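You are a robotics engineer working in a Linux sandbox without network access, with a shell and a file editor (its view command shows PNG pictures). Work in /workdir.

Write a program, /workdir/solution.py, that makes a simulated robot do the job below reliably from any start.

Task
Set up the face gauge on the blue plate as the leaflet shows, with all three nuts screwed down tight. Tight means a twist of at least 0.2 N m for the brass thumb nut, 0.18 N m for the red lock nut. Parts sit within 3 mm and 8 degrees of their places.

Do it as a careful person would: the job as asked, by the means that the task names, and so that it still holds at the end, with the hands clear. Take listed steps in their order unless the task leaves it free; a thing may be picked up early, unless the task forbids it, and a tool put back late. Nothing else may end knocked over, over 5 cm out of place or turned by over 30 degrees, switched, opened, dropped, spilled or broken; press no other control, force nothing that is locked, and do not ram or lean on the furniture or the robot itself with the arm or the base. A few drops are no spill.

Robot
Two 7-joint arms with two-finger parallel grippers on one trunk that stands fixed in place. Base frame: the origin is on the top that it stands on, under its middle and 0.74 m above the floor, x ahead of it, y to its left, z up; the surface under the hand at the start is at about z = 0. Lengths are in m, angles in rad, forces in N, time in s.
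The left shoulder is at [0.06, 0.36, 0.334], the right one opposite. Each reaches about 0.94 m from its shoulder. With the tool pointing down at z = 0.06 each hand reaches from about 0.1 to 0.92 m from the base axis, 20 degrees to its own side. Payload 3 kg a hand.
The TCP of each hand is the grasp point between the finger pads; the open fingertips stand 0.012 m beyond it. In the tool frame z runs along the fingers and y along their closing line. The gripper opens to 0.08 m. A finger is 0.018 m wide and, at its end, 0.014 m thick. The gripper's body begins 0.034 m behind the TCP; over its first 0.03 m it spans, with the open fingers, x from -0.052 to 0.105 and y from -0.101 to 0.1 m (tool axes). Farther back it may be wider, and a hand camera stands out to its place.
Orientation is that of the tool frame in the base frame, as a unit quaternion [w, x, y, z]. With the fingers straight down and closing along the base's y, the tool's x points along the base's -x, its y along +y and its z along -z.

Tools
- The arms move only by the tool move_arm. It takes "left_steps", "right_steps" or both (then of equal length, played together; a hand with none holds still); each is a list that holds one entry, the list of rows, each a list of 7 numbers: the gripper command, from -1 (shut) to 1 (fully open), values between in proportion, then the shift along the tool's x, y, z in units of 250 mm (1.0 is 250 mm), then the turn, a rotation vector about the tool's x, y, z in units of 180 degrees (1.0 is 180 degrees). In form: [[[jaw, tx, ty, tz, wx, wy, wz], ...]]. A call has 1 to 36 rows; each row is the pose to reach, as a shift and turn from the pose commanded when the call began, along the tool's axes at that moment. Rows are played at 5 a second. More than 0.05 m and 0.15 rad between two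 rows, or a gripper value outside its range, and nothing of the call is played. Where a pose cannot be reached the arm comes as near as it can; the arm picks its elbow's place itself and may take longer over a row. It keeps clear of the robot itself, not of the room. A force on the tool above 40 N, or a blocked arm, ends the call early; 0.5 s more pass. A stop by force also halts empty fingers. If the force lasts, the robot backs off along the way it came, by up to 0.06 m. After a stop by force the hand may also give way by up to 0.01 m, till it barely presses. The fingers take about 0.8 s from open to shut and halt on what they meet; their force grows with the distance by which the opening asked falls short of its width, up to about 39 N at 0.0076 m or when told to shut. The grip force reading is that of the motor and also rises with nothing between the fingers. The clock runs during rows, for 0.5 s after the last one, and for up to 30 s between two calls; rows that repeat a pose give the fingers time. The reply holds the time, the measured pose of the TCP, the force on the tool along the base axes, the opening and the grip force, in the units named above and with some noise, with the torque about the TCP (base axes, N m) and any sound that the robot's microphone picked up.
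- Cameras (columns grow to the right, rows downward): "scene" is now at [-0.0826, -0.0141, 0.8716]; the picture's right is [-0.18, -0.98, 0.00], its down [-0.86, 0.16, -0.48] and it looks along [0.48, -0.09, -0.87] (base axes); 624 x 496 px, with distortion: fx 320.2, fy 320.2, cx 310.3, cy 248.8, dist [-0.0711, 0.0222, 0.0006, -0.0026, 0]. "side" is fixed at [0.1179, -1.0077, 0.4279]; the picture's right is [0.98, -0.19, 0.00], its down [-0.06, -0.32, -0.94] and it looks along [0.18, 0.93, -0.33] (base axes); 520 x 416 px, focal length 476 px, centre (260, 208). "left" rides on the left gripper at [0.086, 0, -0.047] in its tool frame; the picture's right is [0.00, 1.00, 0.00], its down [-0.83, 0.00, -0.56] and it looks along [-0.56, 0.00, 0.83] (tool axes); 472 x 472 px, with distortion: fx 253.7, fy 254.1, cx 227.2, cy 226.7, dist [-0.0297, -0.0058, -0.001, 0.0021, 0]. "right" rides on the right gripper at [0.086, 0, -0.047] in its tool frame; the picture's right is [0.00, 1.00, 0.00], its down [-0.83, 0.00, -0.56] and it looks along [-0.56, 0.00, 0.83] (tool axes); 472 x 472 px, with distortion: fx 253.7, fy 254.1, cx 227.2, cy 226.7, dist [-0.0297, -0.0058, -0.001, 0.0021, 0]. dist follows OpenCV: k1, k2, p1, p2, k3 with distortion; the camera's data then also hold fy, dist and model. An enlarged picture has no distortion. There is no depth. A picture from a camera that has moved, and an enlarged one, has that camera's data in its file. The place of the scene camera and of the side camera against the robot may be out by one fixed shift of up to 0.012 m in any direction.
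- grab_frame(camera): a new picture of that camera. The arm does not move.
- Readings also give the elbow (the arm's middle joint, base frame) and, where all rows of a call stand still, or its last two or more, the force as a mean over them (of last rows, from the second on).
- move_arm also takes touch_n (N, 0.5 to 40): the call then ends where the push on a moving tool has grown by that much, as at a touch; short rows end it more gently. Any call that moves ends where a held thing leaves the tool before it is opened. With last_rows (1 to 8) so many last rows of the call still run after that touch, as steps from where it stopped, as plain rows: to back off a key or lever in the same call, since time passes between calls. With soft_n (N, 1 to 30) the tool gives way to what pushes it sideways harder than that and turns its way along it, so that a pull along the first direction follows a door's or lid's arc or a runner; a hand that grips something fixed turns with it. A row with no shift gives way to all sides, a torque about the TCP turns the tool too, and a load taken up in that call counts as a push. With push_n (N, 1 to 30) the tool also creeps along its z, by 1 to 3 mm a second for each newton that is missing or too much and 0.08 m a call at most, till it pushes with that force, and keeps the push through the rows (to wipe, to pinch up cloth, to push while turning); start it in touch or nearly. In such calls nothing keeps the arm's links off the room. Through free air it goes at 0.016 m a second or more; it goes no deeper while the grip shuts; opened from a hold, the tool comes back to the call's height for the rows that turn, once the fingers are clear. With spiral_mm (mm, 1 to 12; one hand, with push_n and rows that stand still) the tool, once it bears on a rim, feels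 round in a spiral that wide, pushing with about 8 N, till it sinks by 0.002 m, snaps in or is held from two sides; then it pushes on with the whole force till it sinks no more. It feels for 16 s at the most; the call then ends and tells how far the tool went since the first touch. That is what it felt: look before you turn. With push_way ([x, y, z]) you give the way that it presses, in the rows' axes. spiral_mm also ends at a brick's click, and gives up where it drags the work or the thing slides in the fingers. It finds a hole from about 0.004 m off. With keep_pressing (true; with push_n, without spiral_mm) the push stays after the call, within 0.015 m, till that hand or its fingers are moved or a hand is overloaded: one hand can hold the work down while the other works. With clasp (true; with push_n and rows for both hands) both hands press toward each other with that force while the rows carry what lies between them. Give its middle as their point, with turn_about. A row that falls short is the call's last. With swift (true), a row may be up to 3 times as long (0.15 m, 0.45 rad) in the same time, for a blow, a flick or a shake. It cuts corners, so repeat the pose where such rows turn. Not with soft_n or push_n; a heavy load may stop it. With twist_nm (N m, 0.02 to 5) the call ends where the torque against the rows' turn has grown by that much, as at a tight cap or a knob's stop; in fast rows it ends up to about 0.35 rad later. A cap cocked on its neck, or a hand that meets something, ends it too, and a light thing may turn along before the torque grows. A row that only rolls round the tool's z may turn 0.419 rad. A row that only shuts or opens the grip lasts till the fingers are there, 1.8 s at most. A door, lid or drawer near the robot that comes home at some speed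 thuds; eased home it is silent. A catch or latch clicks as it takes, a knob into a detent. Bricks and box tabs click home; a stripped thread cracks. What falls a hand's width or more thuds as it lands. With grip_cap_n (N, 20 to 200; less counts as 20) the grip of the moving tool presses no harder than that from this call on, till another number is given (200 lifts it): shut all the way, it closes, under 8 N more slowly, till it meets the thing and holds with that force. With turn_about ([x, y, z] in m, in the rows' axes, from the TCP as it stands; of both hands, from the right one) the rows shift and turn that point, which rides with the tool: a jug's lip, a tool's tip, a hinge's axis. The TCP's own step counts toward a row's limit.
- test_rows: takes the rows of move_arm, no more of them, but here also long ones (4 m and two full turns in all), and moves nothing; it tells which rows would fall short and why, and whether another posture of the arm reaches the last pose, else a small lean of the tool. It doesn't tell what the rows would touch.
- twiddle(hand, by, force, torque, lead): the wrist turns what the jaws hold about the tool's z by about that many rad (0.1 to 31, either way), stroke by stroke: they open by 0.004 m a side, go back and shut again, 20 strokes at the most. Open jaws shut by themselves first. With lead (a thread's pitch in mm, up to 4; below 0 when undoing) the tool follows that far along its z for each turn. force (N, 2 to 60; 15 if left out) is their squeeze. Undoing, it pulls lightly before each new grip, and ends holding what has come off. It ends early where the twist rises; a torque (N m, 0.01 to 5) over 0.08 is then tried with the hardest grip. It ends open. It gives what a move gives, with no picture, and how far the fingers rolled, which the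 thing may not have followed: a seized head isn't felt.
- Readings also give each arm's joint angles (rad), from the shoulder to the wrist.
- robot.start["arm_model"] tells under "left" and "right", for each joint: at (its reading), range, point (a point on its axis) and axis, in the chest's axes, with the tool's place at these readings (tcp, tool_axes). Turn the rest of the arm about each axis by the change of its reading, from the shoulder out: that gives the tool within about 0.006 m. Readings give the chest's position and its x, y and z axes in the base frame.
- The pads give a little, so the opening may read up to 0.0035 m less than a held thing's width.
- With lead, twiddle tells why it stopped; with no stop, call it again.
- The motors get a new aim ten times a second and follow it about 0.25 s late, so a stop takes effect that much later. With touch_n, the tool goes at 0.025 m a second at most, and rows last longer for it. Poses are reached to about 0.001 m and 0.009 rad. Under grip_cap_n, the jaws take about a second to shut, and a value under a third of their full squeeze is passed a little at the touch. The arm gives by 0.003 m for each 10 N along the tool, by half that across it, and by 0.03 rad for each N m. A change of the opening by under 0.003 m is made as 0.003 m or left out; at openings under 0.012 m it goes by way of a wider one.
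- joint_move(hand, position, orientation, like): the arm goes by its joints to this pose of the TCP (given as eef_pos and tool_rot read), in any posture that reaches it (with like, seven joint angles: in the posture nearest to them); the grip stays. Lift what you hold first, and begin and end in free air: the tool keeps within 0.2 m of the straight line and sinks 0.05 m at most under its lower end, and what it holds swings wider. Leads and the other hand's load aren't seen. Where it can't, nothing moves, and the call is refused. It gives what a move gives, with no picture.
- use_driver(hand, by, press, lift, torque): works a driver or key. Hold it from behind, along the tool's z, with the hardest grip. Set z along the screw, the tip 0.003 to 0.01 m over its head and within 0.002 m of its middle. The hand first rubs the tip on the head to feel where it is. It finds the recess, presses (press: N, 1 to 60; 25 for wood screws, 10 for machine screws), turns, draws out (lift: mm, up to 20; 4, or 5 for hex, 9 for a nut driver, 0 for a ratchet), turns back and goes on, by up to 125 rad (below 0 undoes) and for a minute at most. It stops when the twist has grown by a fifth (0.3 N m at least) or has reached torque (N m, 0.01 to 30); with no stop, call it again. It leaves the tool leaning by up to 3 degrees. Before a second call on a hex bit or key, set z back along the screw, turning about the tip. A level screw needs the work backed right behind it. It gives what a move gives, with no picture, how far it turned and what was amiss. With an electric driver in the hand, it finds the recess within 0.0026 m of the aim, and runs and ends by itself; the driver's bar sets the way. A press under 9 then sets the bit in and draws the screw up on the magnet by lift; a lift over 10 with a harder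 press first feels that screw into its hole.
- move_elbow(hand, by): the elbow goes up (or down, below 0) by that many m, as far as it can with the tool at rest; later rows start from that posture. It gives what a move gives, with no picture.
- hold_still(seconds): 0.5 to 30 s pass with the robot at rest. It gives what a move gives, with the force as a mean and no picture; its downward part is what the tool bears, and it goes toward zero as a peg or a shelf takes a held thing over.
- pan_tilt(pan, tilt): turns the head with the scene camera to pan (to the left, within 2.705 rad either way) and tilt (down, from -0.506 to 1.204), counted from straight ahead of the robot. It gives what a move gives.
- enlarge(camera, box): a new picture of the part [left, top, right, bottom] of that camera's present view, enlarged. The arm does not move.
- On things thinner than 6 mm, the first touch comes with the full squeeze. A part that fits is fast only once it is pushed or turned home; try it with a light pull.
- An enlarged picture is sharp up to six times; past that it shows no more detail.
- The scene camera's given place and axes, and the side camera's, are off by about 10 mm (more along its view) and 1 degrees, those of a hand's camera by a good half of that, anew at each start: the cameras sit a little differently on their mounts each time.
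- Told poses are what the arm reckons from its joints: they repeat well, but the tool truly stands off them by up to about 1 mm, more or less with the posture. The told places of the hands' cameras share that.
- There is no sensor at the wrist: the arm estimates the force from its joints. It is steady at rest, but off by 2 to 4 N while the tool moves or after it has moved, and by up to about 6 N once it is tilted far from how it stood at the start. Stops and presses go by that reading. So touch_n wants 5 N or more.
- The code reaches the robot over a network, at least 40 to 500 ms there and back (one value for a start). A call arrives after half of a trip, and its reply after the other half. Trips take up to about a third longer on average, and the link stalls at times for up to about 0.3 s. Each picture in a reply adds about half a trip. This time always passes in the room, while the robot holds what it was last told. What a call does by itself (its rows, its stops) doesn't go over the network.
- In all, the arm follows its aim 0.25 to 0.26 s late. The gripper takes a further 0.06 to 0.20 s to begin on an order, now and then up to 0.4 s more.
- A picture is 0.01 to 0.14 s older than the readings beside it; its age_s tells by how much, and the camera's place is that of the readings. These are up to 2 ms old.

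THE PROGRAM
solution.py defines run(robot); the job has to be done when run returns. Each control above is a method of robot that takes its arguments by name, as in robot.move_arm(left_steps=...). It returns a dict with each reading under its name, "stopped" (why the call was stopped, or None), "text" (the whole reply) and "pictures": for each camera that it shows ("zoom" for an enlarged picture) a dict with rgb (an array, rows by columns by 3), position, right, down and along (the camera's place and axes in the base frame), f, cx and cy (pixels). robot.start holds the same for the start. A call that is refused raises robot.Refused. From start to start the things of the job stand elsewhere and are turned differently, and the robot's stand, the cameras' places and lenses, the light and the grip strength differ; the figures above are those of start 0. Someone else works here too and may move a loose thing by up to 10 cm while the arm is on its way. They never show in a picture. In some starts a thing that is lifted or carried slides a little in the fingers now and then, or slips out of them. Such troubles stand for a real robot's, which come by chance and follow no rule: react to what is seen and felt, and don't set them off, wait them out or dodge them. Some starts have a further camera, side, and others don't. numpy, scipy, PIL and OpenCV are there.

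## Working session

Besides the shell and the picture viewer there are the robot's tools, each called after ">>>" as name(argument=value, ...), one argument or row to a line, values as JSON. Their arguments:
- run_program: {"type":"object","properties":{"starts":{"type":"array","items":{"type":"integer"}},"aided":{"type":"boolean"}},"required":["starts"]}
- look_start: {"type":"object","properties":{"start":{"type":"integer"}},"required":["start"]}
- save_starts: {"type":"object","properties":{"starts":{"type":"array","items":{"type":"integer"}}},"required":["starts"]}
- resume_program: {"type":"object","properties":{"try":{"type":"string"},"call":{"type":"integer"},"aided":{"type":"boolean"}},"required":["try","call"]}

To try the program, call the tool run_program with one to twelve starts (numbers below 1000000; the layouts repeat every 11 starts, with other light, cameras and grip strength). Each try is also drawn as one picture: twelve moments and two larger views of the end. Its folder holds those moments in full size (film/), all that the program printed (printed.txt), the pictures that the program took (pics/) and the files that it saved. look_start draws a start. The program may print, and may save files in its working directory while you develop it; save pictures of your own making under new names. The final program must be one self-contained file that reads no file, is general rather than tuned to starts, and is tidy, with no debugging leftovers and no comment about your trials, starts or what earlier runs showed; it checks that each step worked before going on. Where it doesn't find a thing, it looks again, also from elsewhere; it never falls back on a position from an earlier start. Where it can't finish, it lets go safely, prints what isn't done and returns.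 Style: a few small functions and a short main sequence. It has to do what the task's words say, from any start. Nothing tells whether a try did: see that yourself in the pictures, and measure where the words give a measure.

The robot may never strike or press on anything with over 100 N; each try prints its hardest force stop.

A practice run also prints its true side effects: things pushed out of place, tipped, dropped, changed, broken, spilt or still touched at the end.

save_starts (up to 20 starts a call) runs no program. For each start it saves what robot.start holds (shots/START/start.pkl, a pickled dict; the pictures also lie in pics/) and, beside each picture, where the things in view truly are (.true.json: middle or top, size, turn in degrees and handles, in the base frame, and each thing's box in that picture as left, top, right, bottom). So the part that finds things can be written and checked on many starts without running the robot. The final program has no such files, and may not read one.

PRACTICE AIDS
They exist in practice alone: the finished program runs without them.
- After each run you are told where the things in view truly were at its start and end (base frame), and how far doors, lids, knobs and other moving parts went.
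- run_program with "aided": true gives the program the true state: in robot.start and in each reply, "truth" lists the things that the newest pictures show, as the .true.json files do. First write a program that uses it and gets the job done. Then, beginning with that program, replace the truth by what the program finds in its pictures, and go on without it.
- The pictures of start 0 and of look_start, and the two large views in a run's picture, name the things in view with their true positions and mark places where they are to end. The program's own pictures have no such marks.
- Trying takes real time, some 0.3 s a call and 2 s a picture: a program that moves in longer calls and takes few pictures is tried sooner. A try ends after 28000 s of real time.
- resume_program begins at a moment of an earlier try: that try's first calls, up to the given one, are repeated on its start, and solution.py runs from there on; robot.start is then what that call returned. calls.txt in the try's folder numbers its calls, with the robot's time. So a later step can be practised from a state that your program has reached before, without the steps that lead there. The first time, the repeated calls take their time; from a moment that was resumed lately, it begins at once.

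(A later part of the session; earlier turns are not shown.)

```bash
cd /workdir && wc -l src/*
```

```text
   100 src/00_head.py
    14 src/05_debug.py
   100 src/10_shapes.py
    63 src/20_models.py
    50 src/25_kinds.py
   178 src/30_vision.py
   214 src/35_finding.py
   233 src/40_arms.py
   134 src/50_world.py
   230 src/55_grips.py
   199 src/60_bench.py
    69 src/65_seats.py
   302 src/70_handling.py
   111 src/80_job.py
    27 src/90_main.py
  2024 total
```

```bash
cd /workdir && cat src/80_job.py src/90_main.py
```

```text
# ---------------------------------------------------------------- the job

def find_again(bench, kind):
    """Looks for what was lost: with the head first, then with the hands."""
    near, bench.lost_near = bench.lost_near, None
    survey(bench, bench_picture(bench), (0.6, 0.38))
    search(bench, [other for other in KINDS.values() if other is kind or other.name in PINCHES], bench.plate[:3, 3] if near is None else near)
    if not bench.loose(kind):
        raise Trouble(f"no {kind.name} was found")


def examine(bench, thing):
    """Takes a close look at a thing from wherever a hand's camera can see it."""
    thing.examined = True
    arm = take_vantage(bench, bench.arms, thing.middle(), 0.2, np.arange(8) * math.pi / 4, (0, 0.4))
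    if arm:
        inspect(bench, arm, thing)


def shift_aside(bench, thing):
    """Moves a loose thing to a free spot; tells whether there was a way to."""
    hold = thing.kind.name in PINCHES and plan_shift(bench, thing)
    if hold:
        log("shift aside", thing.kind.name)  # DEBUG
        pick(bench, thing, hold, lambda: plan_shift(bench, thing))
        if hold.arm.load or bench.other(hold.arm).load:
            put_down(bench, bench.holder())
    return bool(hold)


def in_the_way(bench, seat):
    """The loose things that lie where the seat's part has to go."""
    place = seat_pose(bench, seat)
    return [thing for thing in bench.loose() if any(
        clearance(thing.shape, thing.pose, [(seat.kind.shape, shift(z=up) @ place)]) < 2 * MM for up in (0, seat.depth / 2, seat.depth))]


def fetch(bench, seat):
    """Picks up a part for the seat, or else moves what keeps it from that."""
    if bench.lost_near is not None or not bench.loose(seat.kind):
        find_again(bench, seat.kind)
    place, blocking = seat_pose(bench, seat)[:3, 3], in_the_way(bench, seat)
    things = sorted(bench.loose(seat.kind), key=lambda thing: np.linalg.norm(thing.middle() - place) - thing.pose[2, 2] - 3 * (thing in blocking))
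    for thing in things:
        hold = set(blocking) <= {thing} and plan_pick(bench, thing, seat)
        if hold:
            return pick(bench, thing, hold, lambda: plan_pick(bench, thing, seat))
    if not things[0].examined:
        return examine(bench, things[0])
    crowded = not one_handed(bench.arms, seat.kind, seat_station(bench, things[0], seat))
    spot = place if crowded else things[0].middle()
    nearby = sorted(bench.loose(), key=lambda thing: np.linalg.norm(thing.middle() - spot))[:4]
    if not any(shift_aside(bench, thing) for thing in blocking or nearby):
        bench.barred.clear()
        raise Trouble(f"there is no way to take the {seat.kind.name}")


def deliver(bench, arm, seat):
    """Takes the held thing one stage nearer to the seat: into it, into the other hand, or to a better place to be gripped."""
    target = seat_station(bench, arm.load, seat, above=MM)
    if arm.load.kind is not seat.kind:
        return put_down(bench, arm)
    hold = target.hold(arm, held_grip(arm))
    log("deliver", hold and hold.cost, describe(held_grip(arm)))  # DEBUG
    if not hold or hold.cost > 14:
        measure_load(bench, arm)
        hold, take = target.hold(arm, held_grip(arm)), plan_take(bench, arm, target)
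        if take and (not hold or hold.cost > 14):
            return hand_over(bench, arm, take, target)
    return insert(bench, arm, seat, hold) if hold else put_down(bench, arm)


def recover(bench, seat, trouble):
    """Lifts the hands clear of the work. What is lost is forgotten, unless it has dropped into its seat."""
    for arm in bench.arms:
        if arm.tool[2, 3] < 0.13:
            arm.slide((0.13 - arm.tool[2, 3]) * Z, pace=0.015)
    if isinstance(trouble, Lost) and not bench.holder():
        thing, place = trouble.thing, seat_pose(bench, seat)
        thing.in_hand, thing.pose = None, place
        bench.things.remove(thing)
        bench.lost_near = trouble.near
        if thing.kind is seat.kind and np.linalg.norm((trouble.near - place[:3, 3])[:2]) < 0.07:
            arm = take_vantage(bench, bench.arms, place[:3, 3], 0.22, np.arange(8) * math.pi / 4, (0,))
            if arm and height_in_seat(bench, arm, thing, seat, place) is not None:
                bench.things.append(thing)
                bench.lost_near = None


def install(bench, seat):
    """Gets a part into its seat, going on from whatever state each stage leaves."""
    trouble = None
    for _ in range(24):
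        try:
            if trouble:
                pending, trouble = trouble, None
                recover(bench, seat, pending)
            if bench.holder():
                deliver(bench, bench.holder(), seat)
            else:
                fetch(bench, seat)
        except (Trouble, bench.robot.Refused) as error:
            trouble = error
            print(f"{seat.kind.name}: {error}")
            log("TROUBLE", error)  # DEBUG
        if seat.thing:
            bench.barred.clear()
            return
    raise Trouble(f"the {seat.kind.name} could not be fitted")


def clear_away(bench):
    """Lays down whatever is still held and takes both hands away from the work."""
    for _ in range(3):
        try:
            if bench.holder():
                put_down(bench, bench.holder())
            for arm in bench.arms:
                bench.park(arm)
            return
        except (Trouble, bench.robot.Refused) as error:
            print(error)


def run(robot):
    bench = Bench(robot)
    seats = [seat for step in leaflet_steps() for seat in step]
    try:
        get_bearings(bench)
        for seat in seats:
            install(bench, seat)
    except (Trouble, robot.Refused) as error:
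        print(error)
    clear_away(bench)
    undone = [seat.kind.name for seat in seats if not seat.thing]
    print("Not fitted: " + ", ".join(undone) if undone else "The face gauge is set up and its three nuts are tight.")
```

```bash
cd /workdir && cat src/00_head.py src/05_debug.py src/10_shapes.py src/20_models.py src/25_kinds.py
```

```text
"""Builds the face gauge on the blue plate, part by part in the order of the leaflet.

Every thing has a small solid model. The models are matched to the edges in the pictures, which gives
the poses of the things and the true mounts of the cameras. Grips and arm postures are chosen against
a point cloud of what was seen, and each step is checked by eye and by touch before the next begins.
"""
import collections
import copy
import functools
import itertools
import math

import cv2
import numpy as np
from scipy.optimize import least_squares
from scipy.sparse.csgraph import dijkstra
from scipy.spatial import ConvexHull, cKDTree
from scipy.spatial.transform import Rotation

MM = 0.001
DEG = math.pi / 180
X, Y, Z = np.eye(3)


class Trouble(Exception):
    """A step that did not work out."""


class Lost(Trouble):
    """A thing that is no longer where it was thought to be."""

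    def __init__(self, thing, near, message):
        super().__init__(message)
        self.thing, self.near = thing, np.array(near)


# ---------------------------------------------------------------- poses

def pose(position=(0, 0, 0), rotation=None):
    T = np.eye(4)
    T[:3, 3] = position
    if rotation is not None:
        T[:3, :3] = rotation
    return T


def shift(x=0.0, y=0.0, z=0.0):
    return pose((x, y, z))


def turn(vector):
    return pose(rotation=cv2.Rodrigues(np.asarray(vector, float))[0])


def rotvec(T):
    return Rotation.from_matrix(T[:3, :3]).as_rotvec()


def inverse(T):
    return pose(-T[:3, :3].T @ T[:3, 3], T[:3, :3].T)


def apply(T, points):
    return np.asarray(points) @ T[:3, :3].T + T[:3, 3]


def unit(v):
    return v / np.maximum(np.linalg.norm(v, axis=-1, keepdims=True), 1e-12)


def nudge(T, step):
    """T shifted by step[:3] and turned about its own origin by step[3:], both in the outer axes."""
    return pose(T[:3, 3] + step[:3], turn(step[3:])[:3, :3] @ T[:3, :3])


def change(A, B):
    """The step for which nudge(A, step) is B."""
    return np.r_[B[:3, 3] - A[:3, 3], rotvec(B @ inverse(A))]


def gap(A, B):
    """Distance and angle between two poses."""
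    step = change(A, B)
    return np.linalg.norm(step[:3]), np.linalg.norm(step[3:])


def angle(a, b):
    return math.acos(np.clip(unit(a) @ unit(b), -1, 1))


def swing(a, b):
    """The least turn that takes direction a to direction b."""
    axis = np.cross(a, b)
    if np.linalg.norm(axis) < 1e-9:
        axis = np.cross(a, X if abs(a[0]) < 0.9 else Y)
    return turn(unit(axis) * angle(a, b))


def heading(T):
    return math.atan2(T[1, 0], T[0, 0])


import pickle, time, os  # DEBUG
T0, RECORD = time.time(), []  # DEBUG
def log(*a):  # DEBUG
    if "OFFLINE" in globals(): return print(*[np.round(x, 4).tolist() if isinstance(x, (np.ndarray, float, np.floating)) else x for x in a]) if OFFLINE else None  # DEBUG
    with open("log.txt", "a") as f: print(f"[{time.time() - T0:4.0f}|{time.process_time():3.0f}]", *[np.round(x, 4).tolist() if isinstance(x, (np.ndarray, float, np.floating)) else x for x in a], file=f)  # DEBUG
def record(view):  # DEBUG
    RECORD.append(1); view.number = len(RECORD)  # DEBUG
    if "OFFLINE" not in globals(): pickle.dump(dict(camera=view.camera, png=cv2.imencode(".png", view.rgb)[1], f=view.f, centre=view.centre, told=view.told, pose=view.pose, tool=getattr(view, "tool", None), width=getattr(view, "width", None)), open(f"view_{view.number:03d}.pkl", "wb"))  # DEBUG
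def describe(grip):  # DEBUG
    return f"tcp {(grip.tool[:3, 3] / MM).round(1).tolist()} z {grip.tool[:3, 2].round(2).tolist()} x {grip.tool[:3, 0].round(1).tolist()} w {grip.width / MM:.0f} c {grip.cost:.1f}"  # DEBUG
def brief(reply):  # DEBUG
    return [l for l in reply["text"].split("\n") if not l.startswith(("left_", "right_", "chest", "head", "t: ", "left joints", "right joints"))]  # DEBUG


# ---------------------------------------------------------------- solid models

def block(x, y, z):
    """Corners of a box, from its three ranges in mm."""
    return np.array(list(itertools.product(x, y, z))) * MM


def circle(radius, z, at=(0, 0), sides=32):
    a = np.arange(sides) * 2 * math.pi / sides
    return np.c_[at[0] + radius * np.cos(a), at[1] + radius * np.sin(a), np.full(sides, z)] * MM


def square(half, z, at=(0, 0)):
    return np.array([(at[0] + i * half, at[1] + j * half, z) for i, j in ((1, 1), (-1, 1), (-1, -1), (1, -1))]) * MM


def lathe(*profile, at=(0, 0), sides=32):
    """Corners of a round solid, from (radius, z) pairs in mm."""
    return np.vstack([circle(radius, z, at, sides) for radius, z in profile])


def along(a, b, step):
    count = max(1, round(np.linalg.norm(b - a) / step))
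    return a + np.outer((np.arange(count) + 0.5) / count, b - a)


class Shape:
    """A union of convex solids, with the rims of holes drawn on it as (corners, outward normal)."""

    def __init__(self, solids, rims=(), step=1.5 * MM, spacing=3 * MM):
        self.solids, self.corners = solids, np.vstack(solids)
        self.middle = (self.corners.min(0) + self.corners.max(0)) / 2
        self.radius = np.linalg.norm(self.corners - self.middle, axis=1).max()
        self.planes, edges, skin = [], [], []
        for corners in solids:
            hull = ConvexHull(corners)
            self.planes.append(np.unique(hull.equations.round(6), axis=0))
            edges += self._hull_edges(hull)
            skin += [self._face_points(corners[face], spacing / 2) for face in hull.simplices]
        for loop, normal in rims:
            edges += [(a, b, normal, normal, True) for a, b in zip(loop, np.roll(loop, 1, 0))]
        rows = [np.r_[p, unit(b - a), n1, n2, sharp] for a, b, n1, n2, sharp in edges for p in along(a, b, step)]
        self.points, self.tangents, self.side1, self.side2, sharp = np.split(np.array(rows), [3, 6, 9, 12], axis=1)
        self.sharp = sharp[:, 0] > 0
        self.cloud = np.vstack([thin_out(self.corners, spacing / 3), thin_out(np.vstack([self.points[self.sharp]] + skin), spacing)])

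    @staticmethod
    def _hull_edges(hull):
        edges = []
        for i, j in np.ndindex(hull.neighbors.shape):
            other = hull.neighbors[i, j]
            n1, n2 = hull.equations[i, :3], hull.equations[other, :3]
            if other > i and n1 @ n2 < 0.9999:
                a, b = hull.points[np.delete(hull.simplices[i], j)]
                edges.append((a, b, n1, n2, n1 @ n2 < 0.92))
        return edges

    @staticmethod
    def _face_points(triangle, spacing):
        count = int(np.linalg.norm(triangle - np.roll(triangle, 1, 0), axis=1).max() / spacing) + 1
        i, j = np.triu_indices(count + 1)
        return np.c_[i, j - i, count - j] / count @ triangle

    def distance(self, points):
        """About how far the points are from the shape; below zero inside it."""
        return np.min([(points @ planes[:, :3].T + planes[:, 3]).max(1) for planes in self.planes], 0)

    def blocks(self, points, eye):
        """Which of the points this shape hides from the eye (all in the shape's frame)."""
        hidden = np.zeros(len(points), bool)
        rays = unit(eye - points)
        for planes in self.planes:
            rate = rays @ planes[:, :3].T + 1e-12
            reach = -(points @ planes[:, :3].T + planes[:, 3] + 0.15 * MM) / rate
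            enter = np.where(rate < 0, reach, 0).max(1, initial=0)
            hidden |= enter < np.where(rate > 0, reach, np.inf).min(1)
        return hidden

    def outline(self, eye):
        """Indices of the edge points that show from the eye."""
        rays = eye - self.points
        faces1, faces2 = (rays * self.side1).sum(1) > 0, (rays * self.side2).sum(1) > 0
        index = np.flatnonzero((faces1 != faces2) | (faces1 & self.sharp))
        return index[~self.blocks(self.points[index], eye)]


def thin_out(points, spacing):
    """The highest of the points in each cell of a grid."""
    points = points[np.argsort(-points[:, 2], kind="stable")]
    cells = np.floor(points / spacing + 0.5).astype(np.int64) + 2 ** 19
    return points[np.unique(cells @ [2 ** 40, 2 ** 20, 1], return_index=True)[1]]


def clearance(shape, T, others):
    """About how near a shape at T comes to any of the (shape, pose) pairs; below zero if they overlap."""
    gaps = [other.distance(apply(inverse(place) @ T, shape.cloud)).min() for other, place in others
            if np.linalg.norm(apply(T, shape.middle) - apply(place, other.middle)) < shape.radius + other.radius + 0.03]
    return min(gaps, default=0.03)


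# The plate's frame is on its top face at the centre hole, x toward the square socket.
BUTTON_HOLES = [(19.5 * math.cos(a), 19.5 * math.sin(a)) for a in (0, 120 * DEG, -120 * DEG)]
STUDS, PINS, SOCKET = [(0, 50), (0, -50)], [(0, 70), (0, -70)], (77, 0)
PLATE_TOP = 22 * MM
PLATE = Shape([block((-44.85, 99.75), (-94.7, 94.7), (-21.8, 0))]
              + [lathe((4, 0), (4, 49.9), (2.7, 51.4), at=at, sides=16) for at in STUDS]
              + [lathe((2.95, 0), (2.95, 38.8), (1.9, 40), at=at, sides=16) for at in PINS]
              + [lathe((4.9, 0), (4.9, 4), at=at, sides=8) for at in itertools.product((-35.9, 90.8), (-85.7, 85.7))],
              [(circle(6.06, 0), Z), (square(6.12, 0, SOCKET), Z)] + [(circle(4.07, 0, at), Z) for at in BUTTON_HOLES],
              spacing=4 * MM)

# The parts stand in their frames as they do on the plate; z = 0 is the face that they rest on there.
BUTTON = Shape([lathe((2.7, -12), (3.95, -10.75), (3.95, 0)), lathe((6.03, 0), (6.03, 11.2), (5.2, 12))], step=MM, spacing=2 * MM)
PILOT = Shape([lathe((3.9, -15.4), (5.9, -13.4), (5.9, 0)), lathe((12.23, 0), (12.23, 31.4), (9.8, 33.9))])
RING = Shape([lathe((25.3, 0), (26.05, 0.75), (26.05, 14.5), (25.3, 15.25), sides=48)],
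             [(circle(13.5, 15.25), Z), (circle(13.5, 0), -Z)])
SLEEVE = Shape([lathe((8.5, 0), (9.03, 0.53), (9.03, 26.77), (8.5, 27.3))], [(circle(5.37, 27.3), Z), (circle(5.37, 0), -Z)], step=MM)
CLAMP = Shape([np.vstack([block((-28.8, 14.3), (-10.85, 10.85), (0, 11)), block((30.9,), (-5.95, 5.95), (0, 4.35))])],
              [(circle(radius, z, at), side) for radius, at in ((4.44, (0, 0)), (3.41, (-20, 0)))
               for z, side in ((11, Z), (0, -Z))])
BRASS_NUT, RED_NUT = (Shape([lathe((collar, 0), (collar, 3.9)), lathe((knurl - 0.88, 3.9), (knurl, 4.78), (knurl, 14.12), (knurl - 0.88, 15))],
                            [(circle(bore, 15), Z), (circle(bore, 0), -Z)])
                      for collar, knurl, bore in ((9.13, 13.12, 4.3), (8.75, 12.62, 3.32)))
COLUMN = Shape([np.vstack([square(4.5, -17), square(5.95, -15.5), square(5.95, 0)]), block((-9.8, 9.8), (-9.8, 9.8), (0, 58.2)),
                np.vstack([square(5.95, 58.2), square(5.95, 69.9), square(4.4, 71.5)]),
                lathe((2.85, 71.5), (2.85, 83.4), (1.9, 84.4), sides=16)])
DIAL_HEAD = np.array([-57.4, 0, 40.85]) * MM
DIAL = Shape([block((-67, 13.9), (-11.7, 11.7), (0, 13.9)), lathe((20.7, -7.85), (20.7, 7.9))[:, [2, 0, 1]] + DIAL_HEAD,
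              lathe((3.95, -14.1), (3.95, 20.2), at=(-57.4, 0), sides=16), lathe((1.85, -30.2), (1.85, -14.1), at=(-57.4, 0), sides=16)],
             [(square(6.75, 0), -Z), (square(6.75, 13.9), Z), (circle(18.6, -7.85)[:, [2, 0, 1]] + DIAL_HEAD, -X)])

# Things that only stand about; z = 0 is the table.
RACK = Shape([block((-49.8, 49.8), (-84.8, 84.8), (0, 22))],
             [(circle(4.07, 22, (-24.9, y)), Z) for y in (-20, 20, 59.7)] + [(circle(6.06, 22, (25, 44.9)), Z)], step=3 * MM)
STAND = Shape([block((-49.7, 49.7), (-34.6, 34.6), (0, 7.8)), block((-24.8, 36.8), (-7, 7), (7.8, 42.4)),
               block((21, 30), (-4.5, 4.5), (42.4, 50))], step=3 * MM)
LEAFLET = Shape([np.vstack([block((0, 193), (-210, 210), (0,)), block((0,), (-210, 210), (3,)), block((134, 140), (-210, 210), (265,))])],
                step=5 * MM, spacing=6 * MM)

# The robot's mast and the foot of an arm, in the base frame and in the arm's own.
MAST = Shape([lathe((50, 0), (50, 49)), lathe((48, 49), (35, 88)), block((-115, 74), (-26.5, 26.5), (87, 107)),
              np.vstack([circle(16, 107), circle(18, 720, (-120, 0))])], step=0.005, spacing=0.005)
FOOT = Shape([np.vstack([circle(75, 0), circle(62, 140), block((-155, -20), (-100, 100), (0, 15)),
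                         block((-125, -60), (-60, 60), (15, 125))])], step=0.02, spacing=0.01)
# The robot will not come closer than this to its own mast and feet, or with one arm to the other.
GUARD = 28 * MM
GUARDED = {MAST: Shape(MAST.solids + [np.vstack([circle(44, 0), circle(44, 107), circle(46, 720, (-120, 0))])], step=0.01, spacing=0.005),
           FOOT: Shape([(FOOT.corners[:, None] + circle(GUARD / MM, 0, sides=8)).reshape(-1, 3)], step=0.02, spacing=0.01)}


def hand_boxes(opening):
    """The boxes (low and high corner, tool frame) that make up a hand; the first two are the pads."""
    half = opening / MM / 2
    fingers = [((-9, half, -7), (9, half + 14.5, 12)), ((-10, half + 7, -20), (10, half + 24, -7)),
               ((-10.5, half + 10, -34), (10.5, half + 27, -20))]
    pairs = [box for low, high in fingers
             for box in ((low, high), ((low[0], -high[1], low[2]), (high[0], -low[1], high[2])))]
    body = [((-21, -101, -55), (21, 101, -34)), ((-30, -103, -105), (30, 103, -55)),
            ((-48, -48, -150), (48, 48, -100)), ((-32, -100, -140), (32, 100, -100)),
            ((-52, -30, -80), (-25, 30, -40)), ((74, -13, -75), (106, 13, -38)), ((25, -6, -100), (80, 6, -58))]
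    return np.array(pairs + body) * MM


class Kind:
    """A kind of thing: its model, its paint, how many turns about z leave it the same, and which of its
    directions may point up: when it rests firmly, and when it is propped or poised."""

    def __init__(self, name, shape, paint, order, rests, others=()):
        self.name, self.shape, self.paint, self.order = name, shape, paint, order
        self.rests, self.ups = (list(unit(np.array(ups, float))) for ups in (rests, [*rests, *others]))

    def spot(self, T):
        """A point in the thick of its paint, as seen from above."""
        if self.shape is DIAL:
            return apply(T, DIAL_HEAD)
        middle, top = apply(T, self.shape.middle), apply(T, self.shape.corners)[:, 2].max()
        return np.r_[middle[:2], top - MM if self.paint == "silver" else (middle[2] + top) / 2]

    def lying(self, up, yaw, level=0.0):
        """Its pose over the origin when it rests on that level with that side up."""
        return shift(z=level - (self.shape.corners @ up).min()) @ turn(yaw * Z) @ swing(up, Z)

    def nearest(self, T, like):
        """Of the poses that are the same as T for this kind, the one that is turned most like the other."""
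        R = (inverse(T) @ like)[:2, :2]
        spin, step = math.atan2(R[1, 0] - R[0, 1], R[0, 0] + R[1, 1]), 2 * math.pi / self.order
        return T @ turn((spin if self.order == ROUND else round(spin / step) * step) * Z)

    def yaws(self, up):
        if self.order == ROUND and abs(up[2]) > 0.99:
            return [0.0]
        return np.linspace(0, 2 * math.pi, max(16, round(self.shape.radius * 900)), endpoint=False)


ROUND = 24
KINDS = {kind.name: kind for kind in (
    Kind("rack", RACK, "grey", 1, [Z]),
    Kind("stand", STAND, "grey", 1, [Z]),
    Kind("dial", DIAL, "black", 1, [(0, 4.43, 1), (0, -4.43, 1), (-0.42, 0, 1)], [(-0.12, 0, 1), X, (-0.66, 0, -1)]),
    Kind("column", COLUMN, "silver", 4, [X], [Z]),
    Kind("ring", RING, "mirror", ROUND, [Z], [X]),
    Kind("clamp", CLAMP, "black", 1, [Z, -Z, Y, -Y]),
    Kind("pilot", PILOT, "black", ROUND, [Z, X, -Z], [(1.2, 0, 1)]),
    Kind("red nut", RED_NUT, "red", ROUND, [Z, -Z], [X]),
    Kind("brass nut", BRASS_NUT, "brass", ROUND, [Z, -Z], [X]),
    Kind("sleeve", SLEEVE, "silver", ROUND, [Z, X]),
    Kind("button", BUTTON, "silver", ROUND, [Z, X, -Z]))}
LOOKALIKES = [[KINDS[name] for name in names] for names in (
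    ["rack"], ["stand"], ["dial"], ["column"], ["ring"], ["clamp", "pilot"], ["red nut"], ["brass nut"], ["sleeve", "button"])]
COUNTS = {"clamp": 2, "brass nut": 2, "sleeve": 2, "button": 3}
IN_RACK = shift(24.9 * MM, -14.7 * MM, 22 * MM)
```

```bash
cd /workdir && cat src/30_vision.py src/35_finding.py
```

```text
# ---------------------------------------------------------------- pictures and edge matching

class View:
    """One undistorted picture with the pose of its camera."""

    def __init__(self, camera, picture, mount):
        self.camera, self.rgb = camera, np.asarray(picture["rgb"])
        self.f, self.centre = picture["f"], np.array([picture["cx"], picture["cy"]])
        axes = Rotation.from_matrix(np.c_[picture["right"], picture["down"], picture["along"]]).as_matrix()
        self.told = pose(picture["position"], axes)
        self.pose = self.told @ mount
        self.size = np.array(self.rgb.shape[1::-1])
        self.covers = []

    def slopes(self):
        """Gradients of the three colours over their local level: across the columns, then down the rows."""
        sharp, level = (cv2.GaussianBlur(self.rgb.astype(np.float32), (0, 0), blur) for blur in (0.9, 6))
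        return [cv2.Sobel(sharp, -1, *order, scale=1 / 8) / (level + 25) for order in ((1, 0), (0, 1))]

    def reduced(self, factor):
        """The same picture with fewer pixels."""
        small = copy.copy(self)
        if factor < 0.9:
            vars(small).pop("slopes", None)
            small.rgb = cv2.resize(self.rgb, None, fx=factor, fy=factor, interpolation=cv2.INTER_AREA)
            small.f, small.centre = self.f * factor, (self.centre + 0.5) * factor - 0.5
            small.size = np.array(small.rgb.shape[1::-1])
        return small

    def within(self, frame):
        """The same picture, with its poses given in that frame."""
        local = copy.copy(self)
        local.pose, local.covers = inverse(frame) @ self.pose, [(shape, inverse(frame) @ T) for shape, T in self.covers]
        return local

    def project(self, points):
        local = apply(inverse(self.pose), points)
        return self.centre + self.f * local[..., :2] / np.maximum(local[..., 2:], 1e-3)

    def rays(self, pixels):
        flat = (np.asarray(pixels, float) - self.centre) / self.f
        return unit(np.concatenate([flat, np.ones_like(flat[..., :1])], -1) @ self.pose[:3, :3].T)

    def on_level(self, pixels, z):
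        rays = self.rays(pixels)
        return self.pose[:3, 3] + rays * (z - self.pose[2, 3]) / rays[..., 2:]

    def scale(self, point):
        """Pixels per metre at a point."""
        return self.f / max(1e-3, (point - self.pose[:3, 3]) @ self.pose[:3, 2])

    def inside(self, pixels, border=2):
        return ((pixels > border) & (pixels < self.size - 1 - border)).all(-1)

    def edges(self, shape, T, covers=()):
        """The model's edges that show: points in space, pixels and unit normals in the picture."""
        index = shape.outline(apply(inverse(T), self.pose[:3, 3]))
        points = apply(T, shape.points[index])
        pixels = self.project(points)
        run = self.project(points + 0.1 * MM * shape.tangents[index] @ T[:3, :3].T) - pixels
        keep = self.inside(pixels) & (np.linalg.norm(run, axis=1) > 0.02 * MM * self.scale(T[:3, 3]))
        keep[keep] = unhidden(points[keep], self.pose[:3, 3], [*self.covers, *covers])
        return points[keep], pixels[keep], unit(run[keep] @ [[0, 1], [-1, 0]])

    def contrast(self, pixels, normals):
        """Strength of an edge with these normals at these pixels (rows: normals, columns: samples)."""
        u, v = np.moveaxis(pixels.astype(np.float32), -1, 0)
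        gx, gy = (cv2.remap(slope, u, v, cv2.INTER_LINEAR) for slope in self.slopes)
        nx, ny = normals[:, None, None, 0], normals[:, None, None, 1]
        across, aside = np.linalg.norm(gx * nx + gy * ny, axis=-1), np.linalg.norm(gy * nx - gx * ny, axis=-1)
        return np.maximum(across - aside, 0)

    def match(self, shape, T, reach, covers=()):
        """For each model edge point, the picture's edge within reach pixels of it.

        Gives the points, the picture normals, the offsets along them and the weights."""
        points, pixels, normals = self.edges(shape, T, covers)
        if len(points) < 4:
            return points[:0], normals[:0], np.zeros(0), np.zeros(0)
        steps = np.arange(-math.ceil(reach) - 1, math.ceil(reach) + 1.01, 0.5 if reach < 4 else 1.0)
        power = self.contrast(pixels[:, None] + steps[:, None] * normals[:, None], normals)
        before, here, after = power[:, :-2], power[:, 1:-1], power[:, 2:]
        merit = saturate(here) * ((here >= before) & (here > after)) * np.exp(-(steps[1:-1] / reach) ** 2)
        row, best = np.arange(len(points)), merit.argmax(1)
        bend = (before - 2 * here + after)[row, best]
        offset = steps[1 + best] + (steps[1] - steps[0]) * np.clip((after - before)[row, best] / (-2 * bend + 1e-9), -0.5, 0.5)
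        return points, normals, offset, saturate(here[row, best]) * (merit[row, best] > 0)

    def sensitivity(self, points, normals, origin):
        """Pixels moved along the normals for a nudge of the points about origin."""
        local = apply(inverse(self.pose), points)
        depth = local[:, 2:]
        push = np.c_[normals, -(normals * local[:, :2]).sum(1, keepdims=True) / depth] * self.f / depth
        push = push @ self.pose[:3, :3].T
        return np.c_[push, np.cross(points - origin, push)]


def unhidden(points, eye, covers):
    """Which points none of the (shape, pose) pairs hides from the eye."""
    clear, rays = np.ones(len(points), bool), unit(points - eye)
    for shape, T in covers:
        near = np.flatnonzero(np.linalg.norm(np.cross(apply(T, shape.middle) - eye, rays), axis=1) < shape.radius)
        if len(near):
            back = inverse(T)
            clear[near] &= ~shape.blocks(apply(back, points[near]), apply(back, eye))
    return clear


def saturate(power):
    return power ** 2 / (power ** 2 + 0.025 ** 2)


FREE = np.array([0.02, 0.02, 0.02, 0.3, 0.3, 0.3])


def fit(views, shape, T, slack=FREE, reaches=(10, 7, 5, 4, 3, 2, 2), covers=()):
    """The pose near T at which the model's edges lie on those of the pictures.

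    slack tells how far each of the six parts of a nudge may be expected to go."""
    start = T
    for reach in reaches:
        stiffness = np.diag(1 / np.square(slack))
        normal, pull = stiffness.copy(), stiffness @ change(T, start)
        for view in views:
            points, normals, offsets, weights = view.match(shape, T, reach, covers)
            rows = view.sensitivity(points, normals, T[:3, 3])
            weights = weights / (1 + (offsets / (0.5 * reach)) ** 2) / (2 * reach)
            normal += rows.T @ (rows * weights[:, None])
            pull += rows.T @ (offsets * weights)
        T = nudge(T, np.linalg.solve(normal, pull))
    return T


def support(views, shape, T, covers=(), reach=2.0):
    """The share of the model's edges that the pictures bear out."""
    found = [weights * np.exp(-(offsets / reach) ** 2)
             for _, _, offsets, weights in (view.match(shape, T, reach, covers) for view in views)]
    found = np.concatenate(found)
    return found.sum() / (len(found) + 5)


UPRIGHT = np.array([0.02, 0.02, 0.0003, 0.002, 0.002, 0.3])
PLATE_MARKS = np.array([(x, y, 0) for x in (-0.04, 0.09) for y in (-0.08, 0.08)])


def sight_plate(view, guess):
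    """The plate's pose as one picture has it, from a guess that may be out by centimetres."""
    tries = []
    for dx, dy in itertools.product((0, -0.008, 0.008), repeat=2):
        T = fit([view], PLATE, shift(dx, dy) @ guess, UPRIGHT + 0.005, (14, 12, 10, 7, 5))
        T = fit([view], PLATE, T, reaches=(5, 4, 3, 2, 2))
        tries.append((support([view], PLATE, T), T))
        if tries[-1][0] > 0.55:
            break
    return max(tries, key=lambda entry: entry[0])


def solve_mounts(sightings, plate):
    """The plate's pose and the cameras' mounts that best agree with (view, plate pose seen) pairs."""
    cameras = sorted({view.camera for view, _ in sightings})
    seen = [apply(inverse(view.pose) @ T, PLATE_MARKS) for view, T in sightings]

    def unpack(x):
        return nudge(plate, x[:6]), {name: nudge(np.eye(4), step) for name, step in zip(cameras, x[6:].reshape(-1, 6))}

    def errors(x):
        T, mounts = unpack(x)
        misses = [apply(view.told @ mounts[view.camera], marks) - apply(T, PLATE_MARKS)
                  for (view, _), marks in zip(sightings, seen)]
        priors = x[6:].reshape(-1, 6) / [0.005, 0.005, 0.005, 0.01, 0.01, 0.01]
        return np.r_[np.ravel(misses) / (0.5 * MM), priors.ravel(), (T[2, 3] - PLATE_TOP) / (0.3 * MM), T[:2, 2] / 0.001]

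    result = least_squares(errors, np.zeros(6 + 6 * len(cameras)), x_scale=0.01, loss="soft_l1")
    log("mounts", (result.x[6:].reshape(-1, 6) / [MM, MM, MM, DEG, DEG, DEG]).round(2), "rms", result.fun[:12 * len(seen)].std() * 0.5)  # DEBUG
    return unpack(result.x)


# ---------------------------------------------------------------- finding things

BENCH = np.array([(-0.09, -0.45, 0), (0.2, -0.58, 0), (0.66, -0.58, 0), (0.66, 0.58, 0), (0.2, 0.58, 0), (-0.09, 0.45, 0)])
RESTING = np.array([0.02, 0.02, 0.0001, 0.001, 0.001, 0.3])
LEANING = np.array([0.02, 0.02, 0.003, 0.2, 0.2, 0.3])
BINS = 8


def ramp(value, zero, one):
    return np.clip((value - zero) / (one - zero), 0, 1)


def paints(rgb):
    """For each paint, how far each pixel has it; colours are judged against the table's."""
    red, green, blue = np.moveaxis(np.log(cv2.GaussianBlur(rgb.astype(np.float32), (0, 0), 1.0) + 8), -1, 0)
    warmth, light = red - blue, (red + green + blue) / 3
    table = (warmth > 0.08) & (warmth < 0.7) & (light > 3.7)
    if table.mean() < 0.02:
        table[:] = True
    warmth, light = warmth - np.median(warmth[table]), light - np.median(light[table])
    table = (table & (np.abs(warmth) < 0.1)).astype(np.float32)
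    light = light - cv2.blur(light * table, (121, 121)) / (cv2.blur(table, (121, 121)) + 0.1)
    cool = ramp(warmth, -0.07, -0.16)
    plain = cool * ramp(warmth, -0.8, -0.6)
    return {"blue": ramp(warmth, -0.7, -0.9), "red": ramp(red - green, 0.6, 0.9), "cool": cool,
            "brass": ramp(warmth, 0.3, 0.5) * ramp(red - green, 0.7, 0.5),
            "silver": np.maximum(plain * ramp(light, -0.55, -0.25), ramp(light, 0.08, 0.22) * ramp(warmth, 0.2, 0.05)),
            "grey": plain * ramp(light, -0.2, -0.4), "black": ramp(light, -0.6, -1.1) * ramp(warmth, 0.05, -0.1) * ramp(warmth, -1, -0.7)}


def on_bench(point):
    return cv2.pointPolygonTest(BENCH[:, :2].astype(np.float32), point[:2].tolist(), False) >= 0


def fill(mask, pixels, value):
    cv2.fillConvexPoly(mask, cv2.convexHull(np.clip(pixels, -1e4, 1e4).round().astype(np.int32)), value)


class Finder:
    """Searches one picture for things by their paint and outline, leaving out what is already accounted for."""

    def __init__(self, view, known=(), balls=()):
        scale = view.scale(view.on_level(view.size / 2, 0.02))
        self.sharp, self.view = view.reduced(4500 / scale), view.reduced(1400 / scale)
        view = self.view
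        self.paints, self.known = paints(view.rgb), []
        # In a coarse picture, the usual way of lying is given the benefit of the doubt.
        self.doubt = 0.05 if scale < 3000 else 0.01
        self.open = np.zeros(view.rgb.shape[:2], np.uint8)
        ahead = (BENCH - view.pose[:3, 3]) @ view.pose[:3, 2] > 0.02
        fill(self.open, view.project(BENCH) if ahead.all() else box_corners([np.array([(0, 0), view.size])])[0], 1)
        self.open[:3] = self.open[-3:] = self.open[:, :3] = self.open[:, -3:] = 0
        for centre, radius in balls:
            if (centre - view.pose[:3, 3]) @ view.pose[:3, 2] > radius:
                cv2.circle(self.open, view.project(centre).round().astype(int), int(1.2 * radius * view.scale(centre)), 0, -1)
        self.strength = np.zeros((BINS, *self.open.shape), np.float32)
        gx, gy = view.slopes
        for i, a in enumerate(np.arange(BINS) * math.pi / BINS):
            c, s = math.cos(a), math.sin(a)
            across, aside = (np.sqrt(np.square(slope).sum(-1)) for slope in (gx * c + gy * s, gy * c - gx * s))
            self.strength[i] = cv2.dilate(saturate(np.maximum(across - aside, 0)), np.ones((3, 3))) * self.open
        self.paints["mirror"] = np.square(self.strength.max(0))
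        for shape, T in known:
            self.account_for(shape, T)

    def account_for(self, shape, T):
        """Takes a thing out of the search, but for its top if other things may lie on that."""
        taken = np.zeros_like(self.open)
        for i, corners in enumerate(apply(T, solid) for solid in shape.solids):
            if ((corners - self.view.pose[:3, 3]) @ self.view.pose[:3, 2]).min() > 0.01:
                fill(taken, self.view.project(corners), 1)
                if i == 0 and shape in (PLATE, RACK):
                    fill(taken, self.view.project(corners[corners[:, 2] > 0.01]), 0)
        self.open &= 1 - cv2.dilate(taken, np.ones((25, 25) if shape is FOOT else (5, 5)))
        for pixel in self.view.edges(shape, T, self.known)[1].round().astype(int):
            cv2.circle(taken, pixel, 3, 1, -1)
        self.strength[:, taken > 0] *= 0.2
        self.known.append((shape, T))

    def spots(self, kind):
        """The pixels at which a kind's paint stands out, the clearest first."""
        size = 1300 * {"dial": 0.007, "rack": 0.045, "ring": 0.014}.get(kind.name, 0.3 * kind.shape.radius)
        paint = self.paints[kind.paint] * self.open
        thickness = cv2.GaussianBlur(paint, (0, 0), size) - cv2.blur(paint, (int(7 * size),) * 2)
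        while thickness.max() > 0.05:
            spot = np.array(cv2.minMaxLoc(thickness)[3])
            cv2.circle(thickness, spot, int(2.5 * size), 0, -1)
            yield spot

    def scores(self, shape, T, offsets, covers=()):
        """How well the model's outline lies on edges, for each offset in pixels."""
        _, pixels, normals = self.view.edges(shape, T, covers)
        stride = len(pixels) // 150 + 1
        pixels, normals = pixels[::stride], normals[::stride]
        bins = np.round(np.arctan2(normals[:, 1], normals[:, 0]) * BINS / math.pi).astype(int) % BINS
        u, v = np.moveaxis(np.clip(pixels.round().astype(int) + offsets[:, None], 0, self.view.size - 1), -1, 0)
        return self.strength[bins, v, u].sum(1) / (len(pixels) + 12)

    def levels(self, spot):
        """The heights that a thing seen at this pixel may rest on."""
        point = self.view.on_level(spot, PLATE_TOP)
        raised = any(shape in (PLATE, RACK) and shape.blocks(apply(inverse(T), [point - MM * Z]), Z)[0] for shape, T in self.known)
        return (0.0, PLATE_TOP) if raised else (0.0,)

    def candidates(self, kind, spot):
        """Scored poses of a thing of this kind whose paint shows at that pixel."""
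        rough = []
        for level, (rank, up) in itertools.product(self.levels(spot), enumerate(kind.ups)):
            yaws = kind.yaws(up)
            reach = 2 * int(2.5 + (130 if kind.paint == "grey" else 80 if len(yaws) > 1 else 400) * kind.shape.radius)
            offsets = np.array(list(itertools.product(range(-reach, reach + 1, 2), repeat=2)))
            for yaw in yaws:
                T = kind.lying(up, yaw, level)
                point = kind.spot(T)
                scores = self.scores(kind.shape, shift(*self.view.on_level(spot, point[2]) - point) @ T, offsets)
                T = shift(*self.view.on_level(spot + offsets[scores.argmax()], point[2]) - point) @ T
                rough.append((scores.max(), (level, rank), T))
        rough.sort(key=lambda entry: -entry[0])
        firsts = {side: i for i, (_, side, _) in reversed(list(enumerate(rough)))}
        return [option for i in {*firsts.values(), 1, 2} if i < len(rough) and rough[i][0] > max(0.3, 0.7 * rough[0][0])
                for option in self.polished(kind, rough[i][2], self.doubt * sum(np.sign(rough[i][1]))) if self.has_room(kind, option[1])]

    def polished(self, kind, T, doubt):
        """Scored poses close to T: at rest on its level, and leaning if there is something to lean on."""
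        options = [(self.fitted(kind.shape, T, RESTING), doubt)]
        if clearance(kind.shape, options[0][0], self.known) < 5 * MM:
            options.append((self.fitted(kind.shape, options[0][0], LEANING), 0.04 + doubt))
        return [(self.score(kind, T) - doubt, T) for T, doubt in options]

    def has_room(self, kind, T):
        return clearance(kind.shape, T, self.known) > -4 * MM

    def fitted(self, shape, T, slack):
        T = fit([self.view], shape, T, slack, (5, 4, 3, 3, 2, 2), self.known)
        return fit([self.sharp], shape, T, slack, (4, 3, 2, 2), self.known) if self.sharp.f > self.view.f else T

    def score(self, kind, T):
        """How well a thing at T agrees with edges not yet accounted for, with the very edges, and with the paint."""
        fresh = self.scores(kind.shape, T, np.zeros((1, 2), int), self.known)[0]
        return (fresh + support([self.sharp], kind.shape, T, self.known, 1.5)) / 2 - 0.3 * self.spill(kind, T)

    def spill(self, kind, T):
        """The share of a thing's paint, in and round its outline, that lies outside of it."""
        outlines = [self.view.project(apply(T, corners)) for corners in kind.shape.solids]
        low = np.clip(np.vstack(outlines).min(0).astype(int) - 10, 0, self.view.size - 1)
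        high = np.clip(np.vstack(outlines).max(0).astype(int) + 10, low + 1, self.view.size)
        window = np.s_[low[1]:high[1], low[0]:high[0]]
        paint = self.paints[kind.paint][window] * self.open[window]
        mask = np.zeros(paint.shape, np.uint8)
        for outline in outlines:
            fill(mask, outline - low, 1)
        inner, outer = ((paint * cv2.dilate(mask, np.ones((size, size)))).sum() for size in (3, 15))
        return 1 - inner / (outer + 1)

    def best(self, kind, T):
        """Score and pose of the best match close to T."""
        return max(self.polished(kind, T, 0), key=lambda option: option[0])

    def options(self, kind, count):
        """Scored poses of things of a kind, from spot after spot till so many good ones have turned up."""
        options, good = [], []
        for spot in itertools.islice(self.spots(kind), 4 if kind.paint == "grey" else 16 + 4 * count):
            for score, T in self.candidates(kind, spot):
                middle = apply(T, kind.shape.middle)
                options += [(score, kind, T)] * on_bench(middle)
                if score > 0.65 and all(np.linalg.norm(middle - other) > kind.shape.radius for other in good):
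                    good.append(middle)
            if len(good) >= count:
                break
        return options

    def find(self, wanted, least):
        """Things as (kind, pose), up to the wanted number of each kind; where kinds compete for a spot, the best match has it."""
        options = [option for kind, count in wanted.items() for option in self.options(kind, count) if option[0] > least]
        found = []
        for score, kind, T in sorted(options, key=lambda option: -option[0]):
            if sum(kind is other for other, _ in found) < wanted[kind] and self.has_room(kind, T) and self.score(kind, T) > least:
                found.append((kind, T))
                self.account_for(kind.shape, T)
                log("found", kind.name, score, apply(T, kind.shape.middle), "up", T[2, :3].round(2))  # DEBUG
        return found


def find_plate(view):
    """The plate's pose from its blue top and its holes, or None."""
    count, labels, stats, _ = cv2.connectedComponentsWithStats((paints(view.rgb)["blue"] > 0.5).astype(np.uint8))
    if count < 2:
        return None
    points = view.on_level(np.argwhere(labels == 1 + stats[1:, cv2.CC_STAT_AREA].argmax())[::7, ::-1], PLATE_TOP)
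    middle, _, yaw = cv2.minAreaRect(points[:, :2].astype(np.float32))
    guesses = [shift(*middle, PLATE_TOP) @ turn((yaw + 90 * i) * DEG * Z) @ shift(x=-PLATE.middle[0]) for i in range(4)]
    score, T = max((sight_plate(view, guess) for guess in guesses), key=lambda entry: entry[0])
    log("plate", score, T[:3, 3])  # DEBUG
    return T if score > 0.4 else None


def find_leaflet(view):
    """The leaflet's pose: where its pale face best stands out from the table."""
    pale = cv2.blur(paints(view.rgb)["cool"], (9, 9))
    edge = np.linspace(-0.2, 0.2, 21)
    inner = np.array([(0.005, y, 0.01) for y in edge] + [(0.5 * z, y, z) for y in (-0.2, 0.2) for z in (0.02, 0.04, 0.06, 0.08)])
    outer = np.array([(-0.012, y, 0) for y in edge] + [(0.5 * z, y, z) for y in (-0.225, 0.225) for z in (0.02, 0.04, 0.06, 0.08)])
    places = np.array(list(itertools.product(np.arange(0.35, 0.66, 0.006), np.arange(-0.4, 0.4, 0.01), [0])))
    best = []
    for yaw in np.arange(-30, 31, 1.5) * DEG:
        pixels = view.project(places[:, None] + apply(turn(yaw * Z), np.vstack([inner, outer]))).astype(np.float32)
        seen = cv2.remap(pale, pixels[..., 0], pixels[..., 1], cv2.INTER_NEAREST)
        scores = seen[:, :len(inner)].mean(1) - seen[:, len(inner):].mean(1)
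        best.append((scores.max(), shift(*places[scores.argmax()]) @ turn(yaw * Z)))
    score, T = max(best, key=lambda entry: entry[0])
    log("leaflet", score, T[:3, 3], heading(T) / DEG)  # DEBUG
    return fit([view], LEAFLET, T, RESTING) if score > 0.3 else None
```

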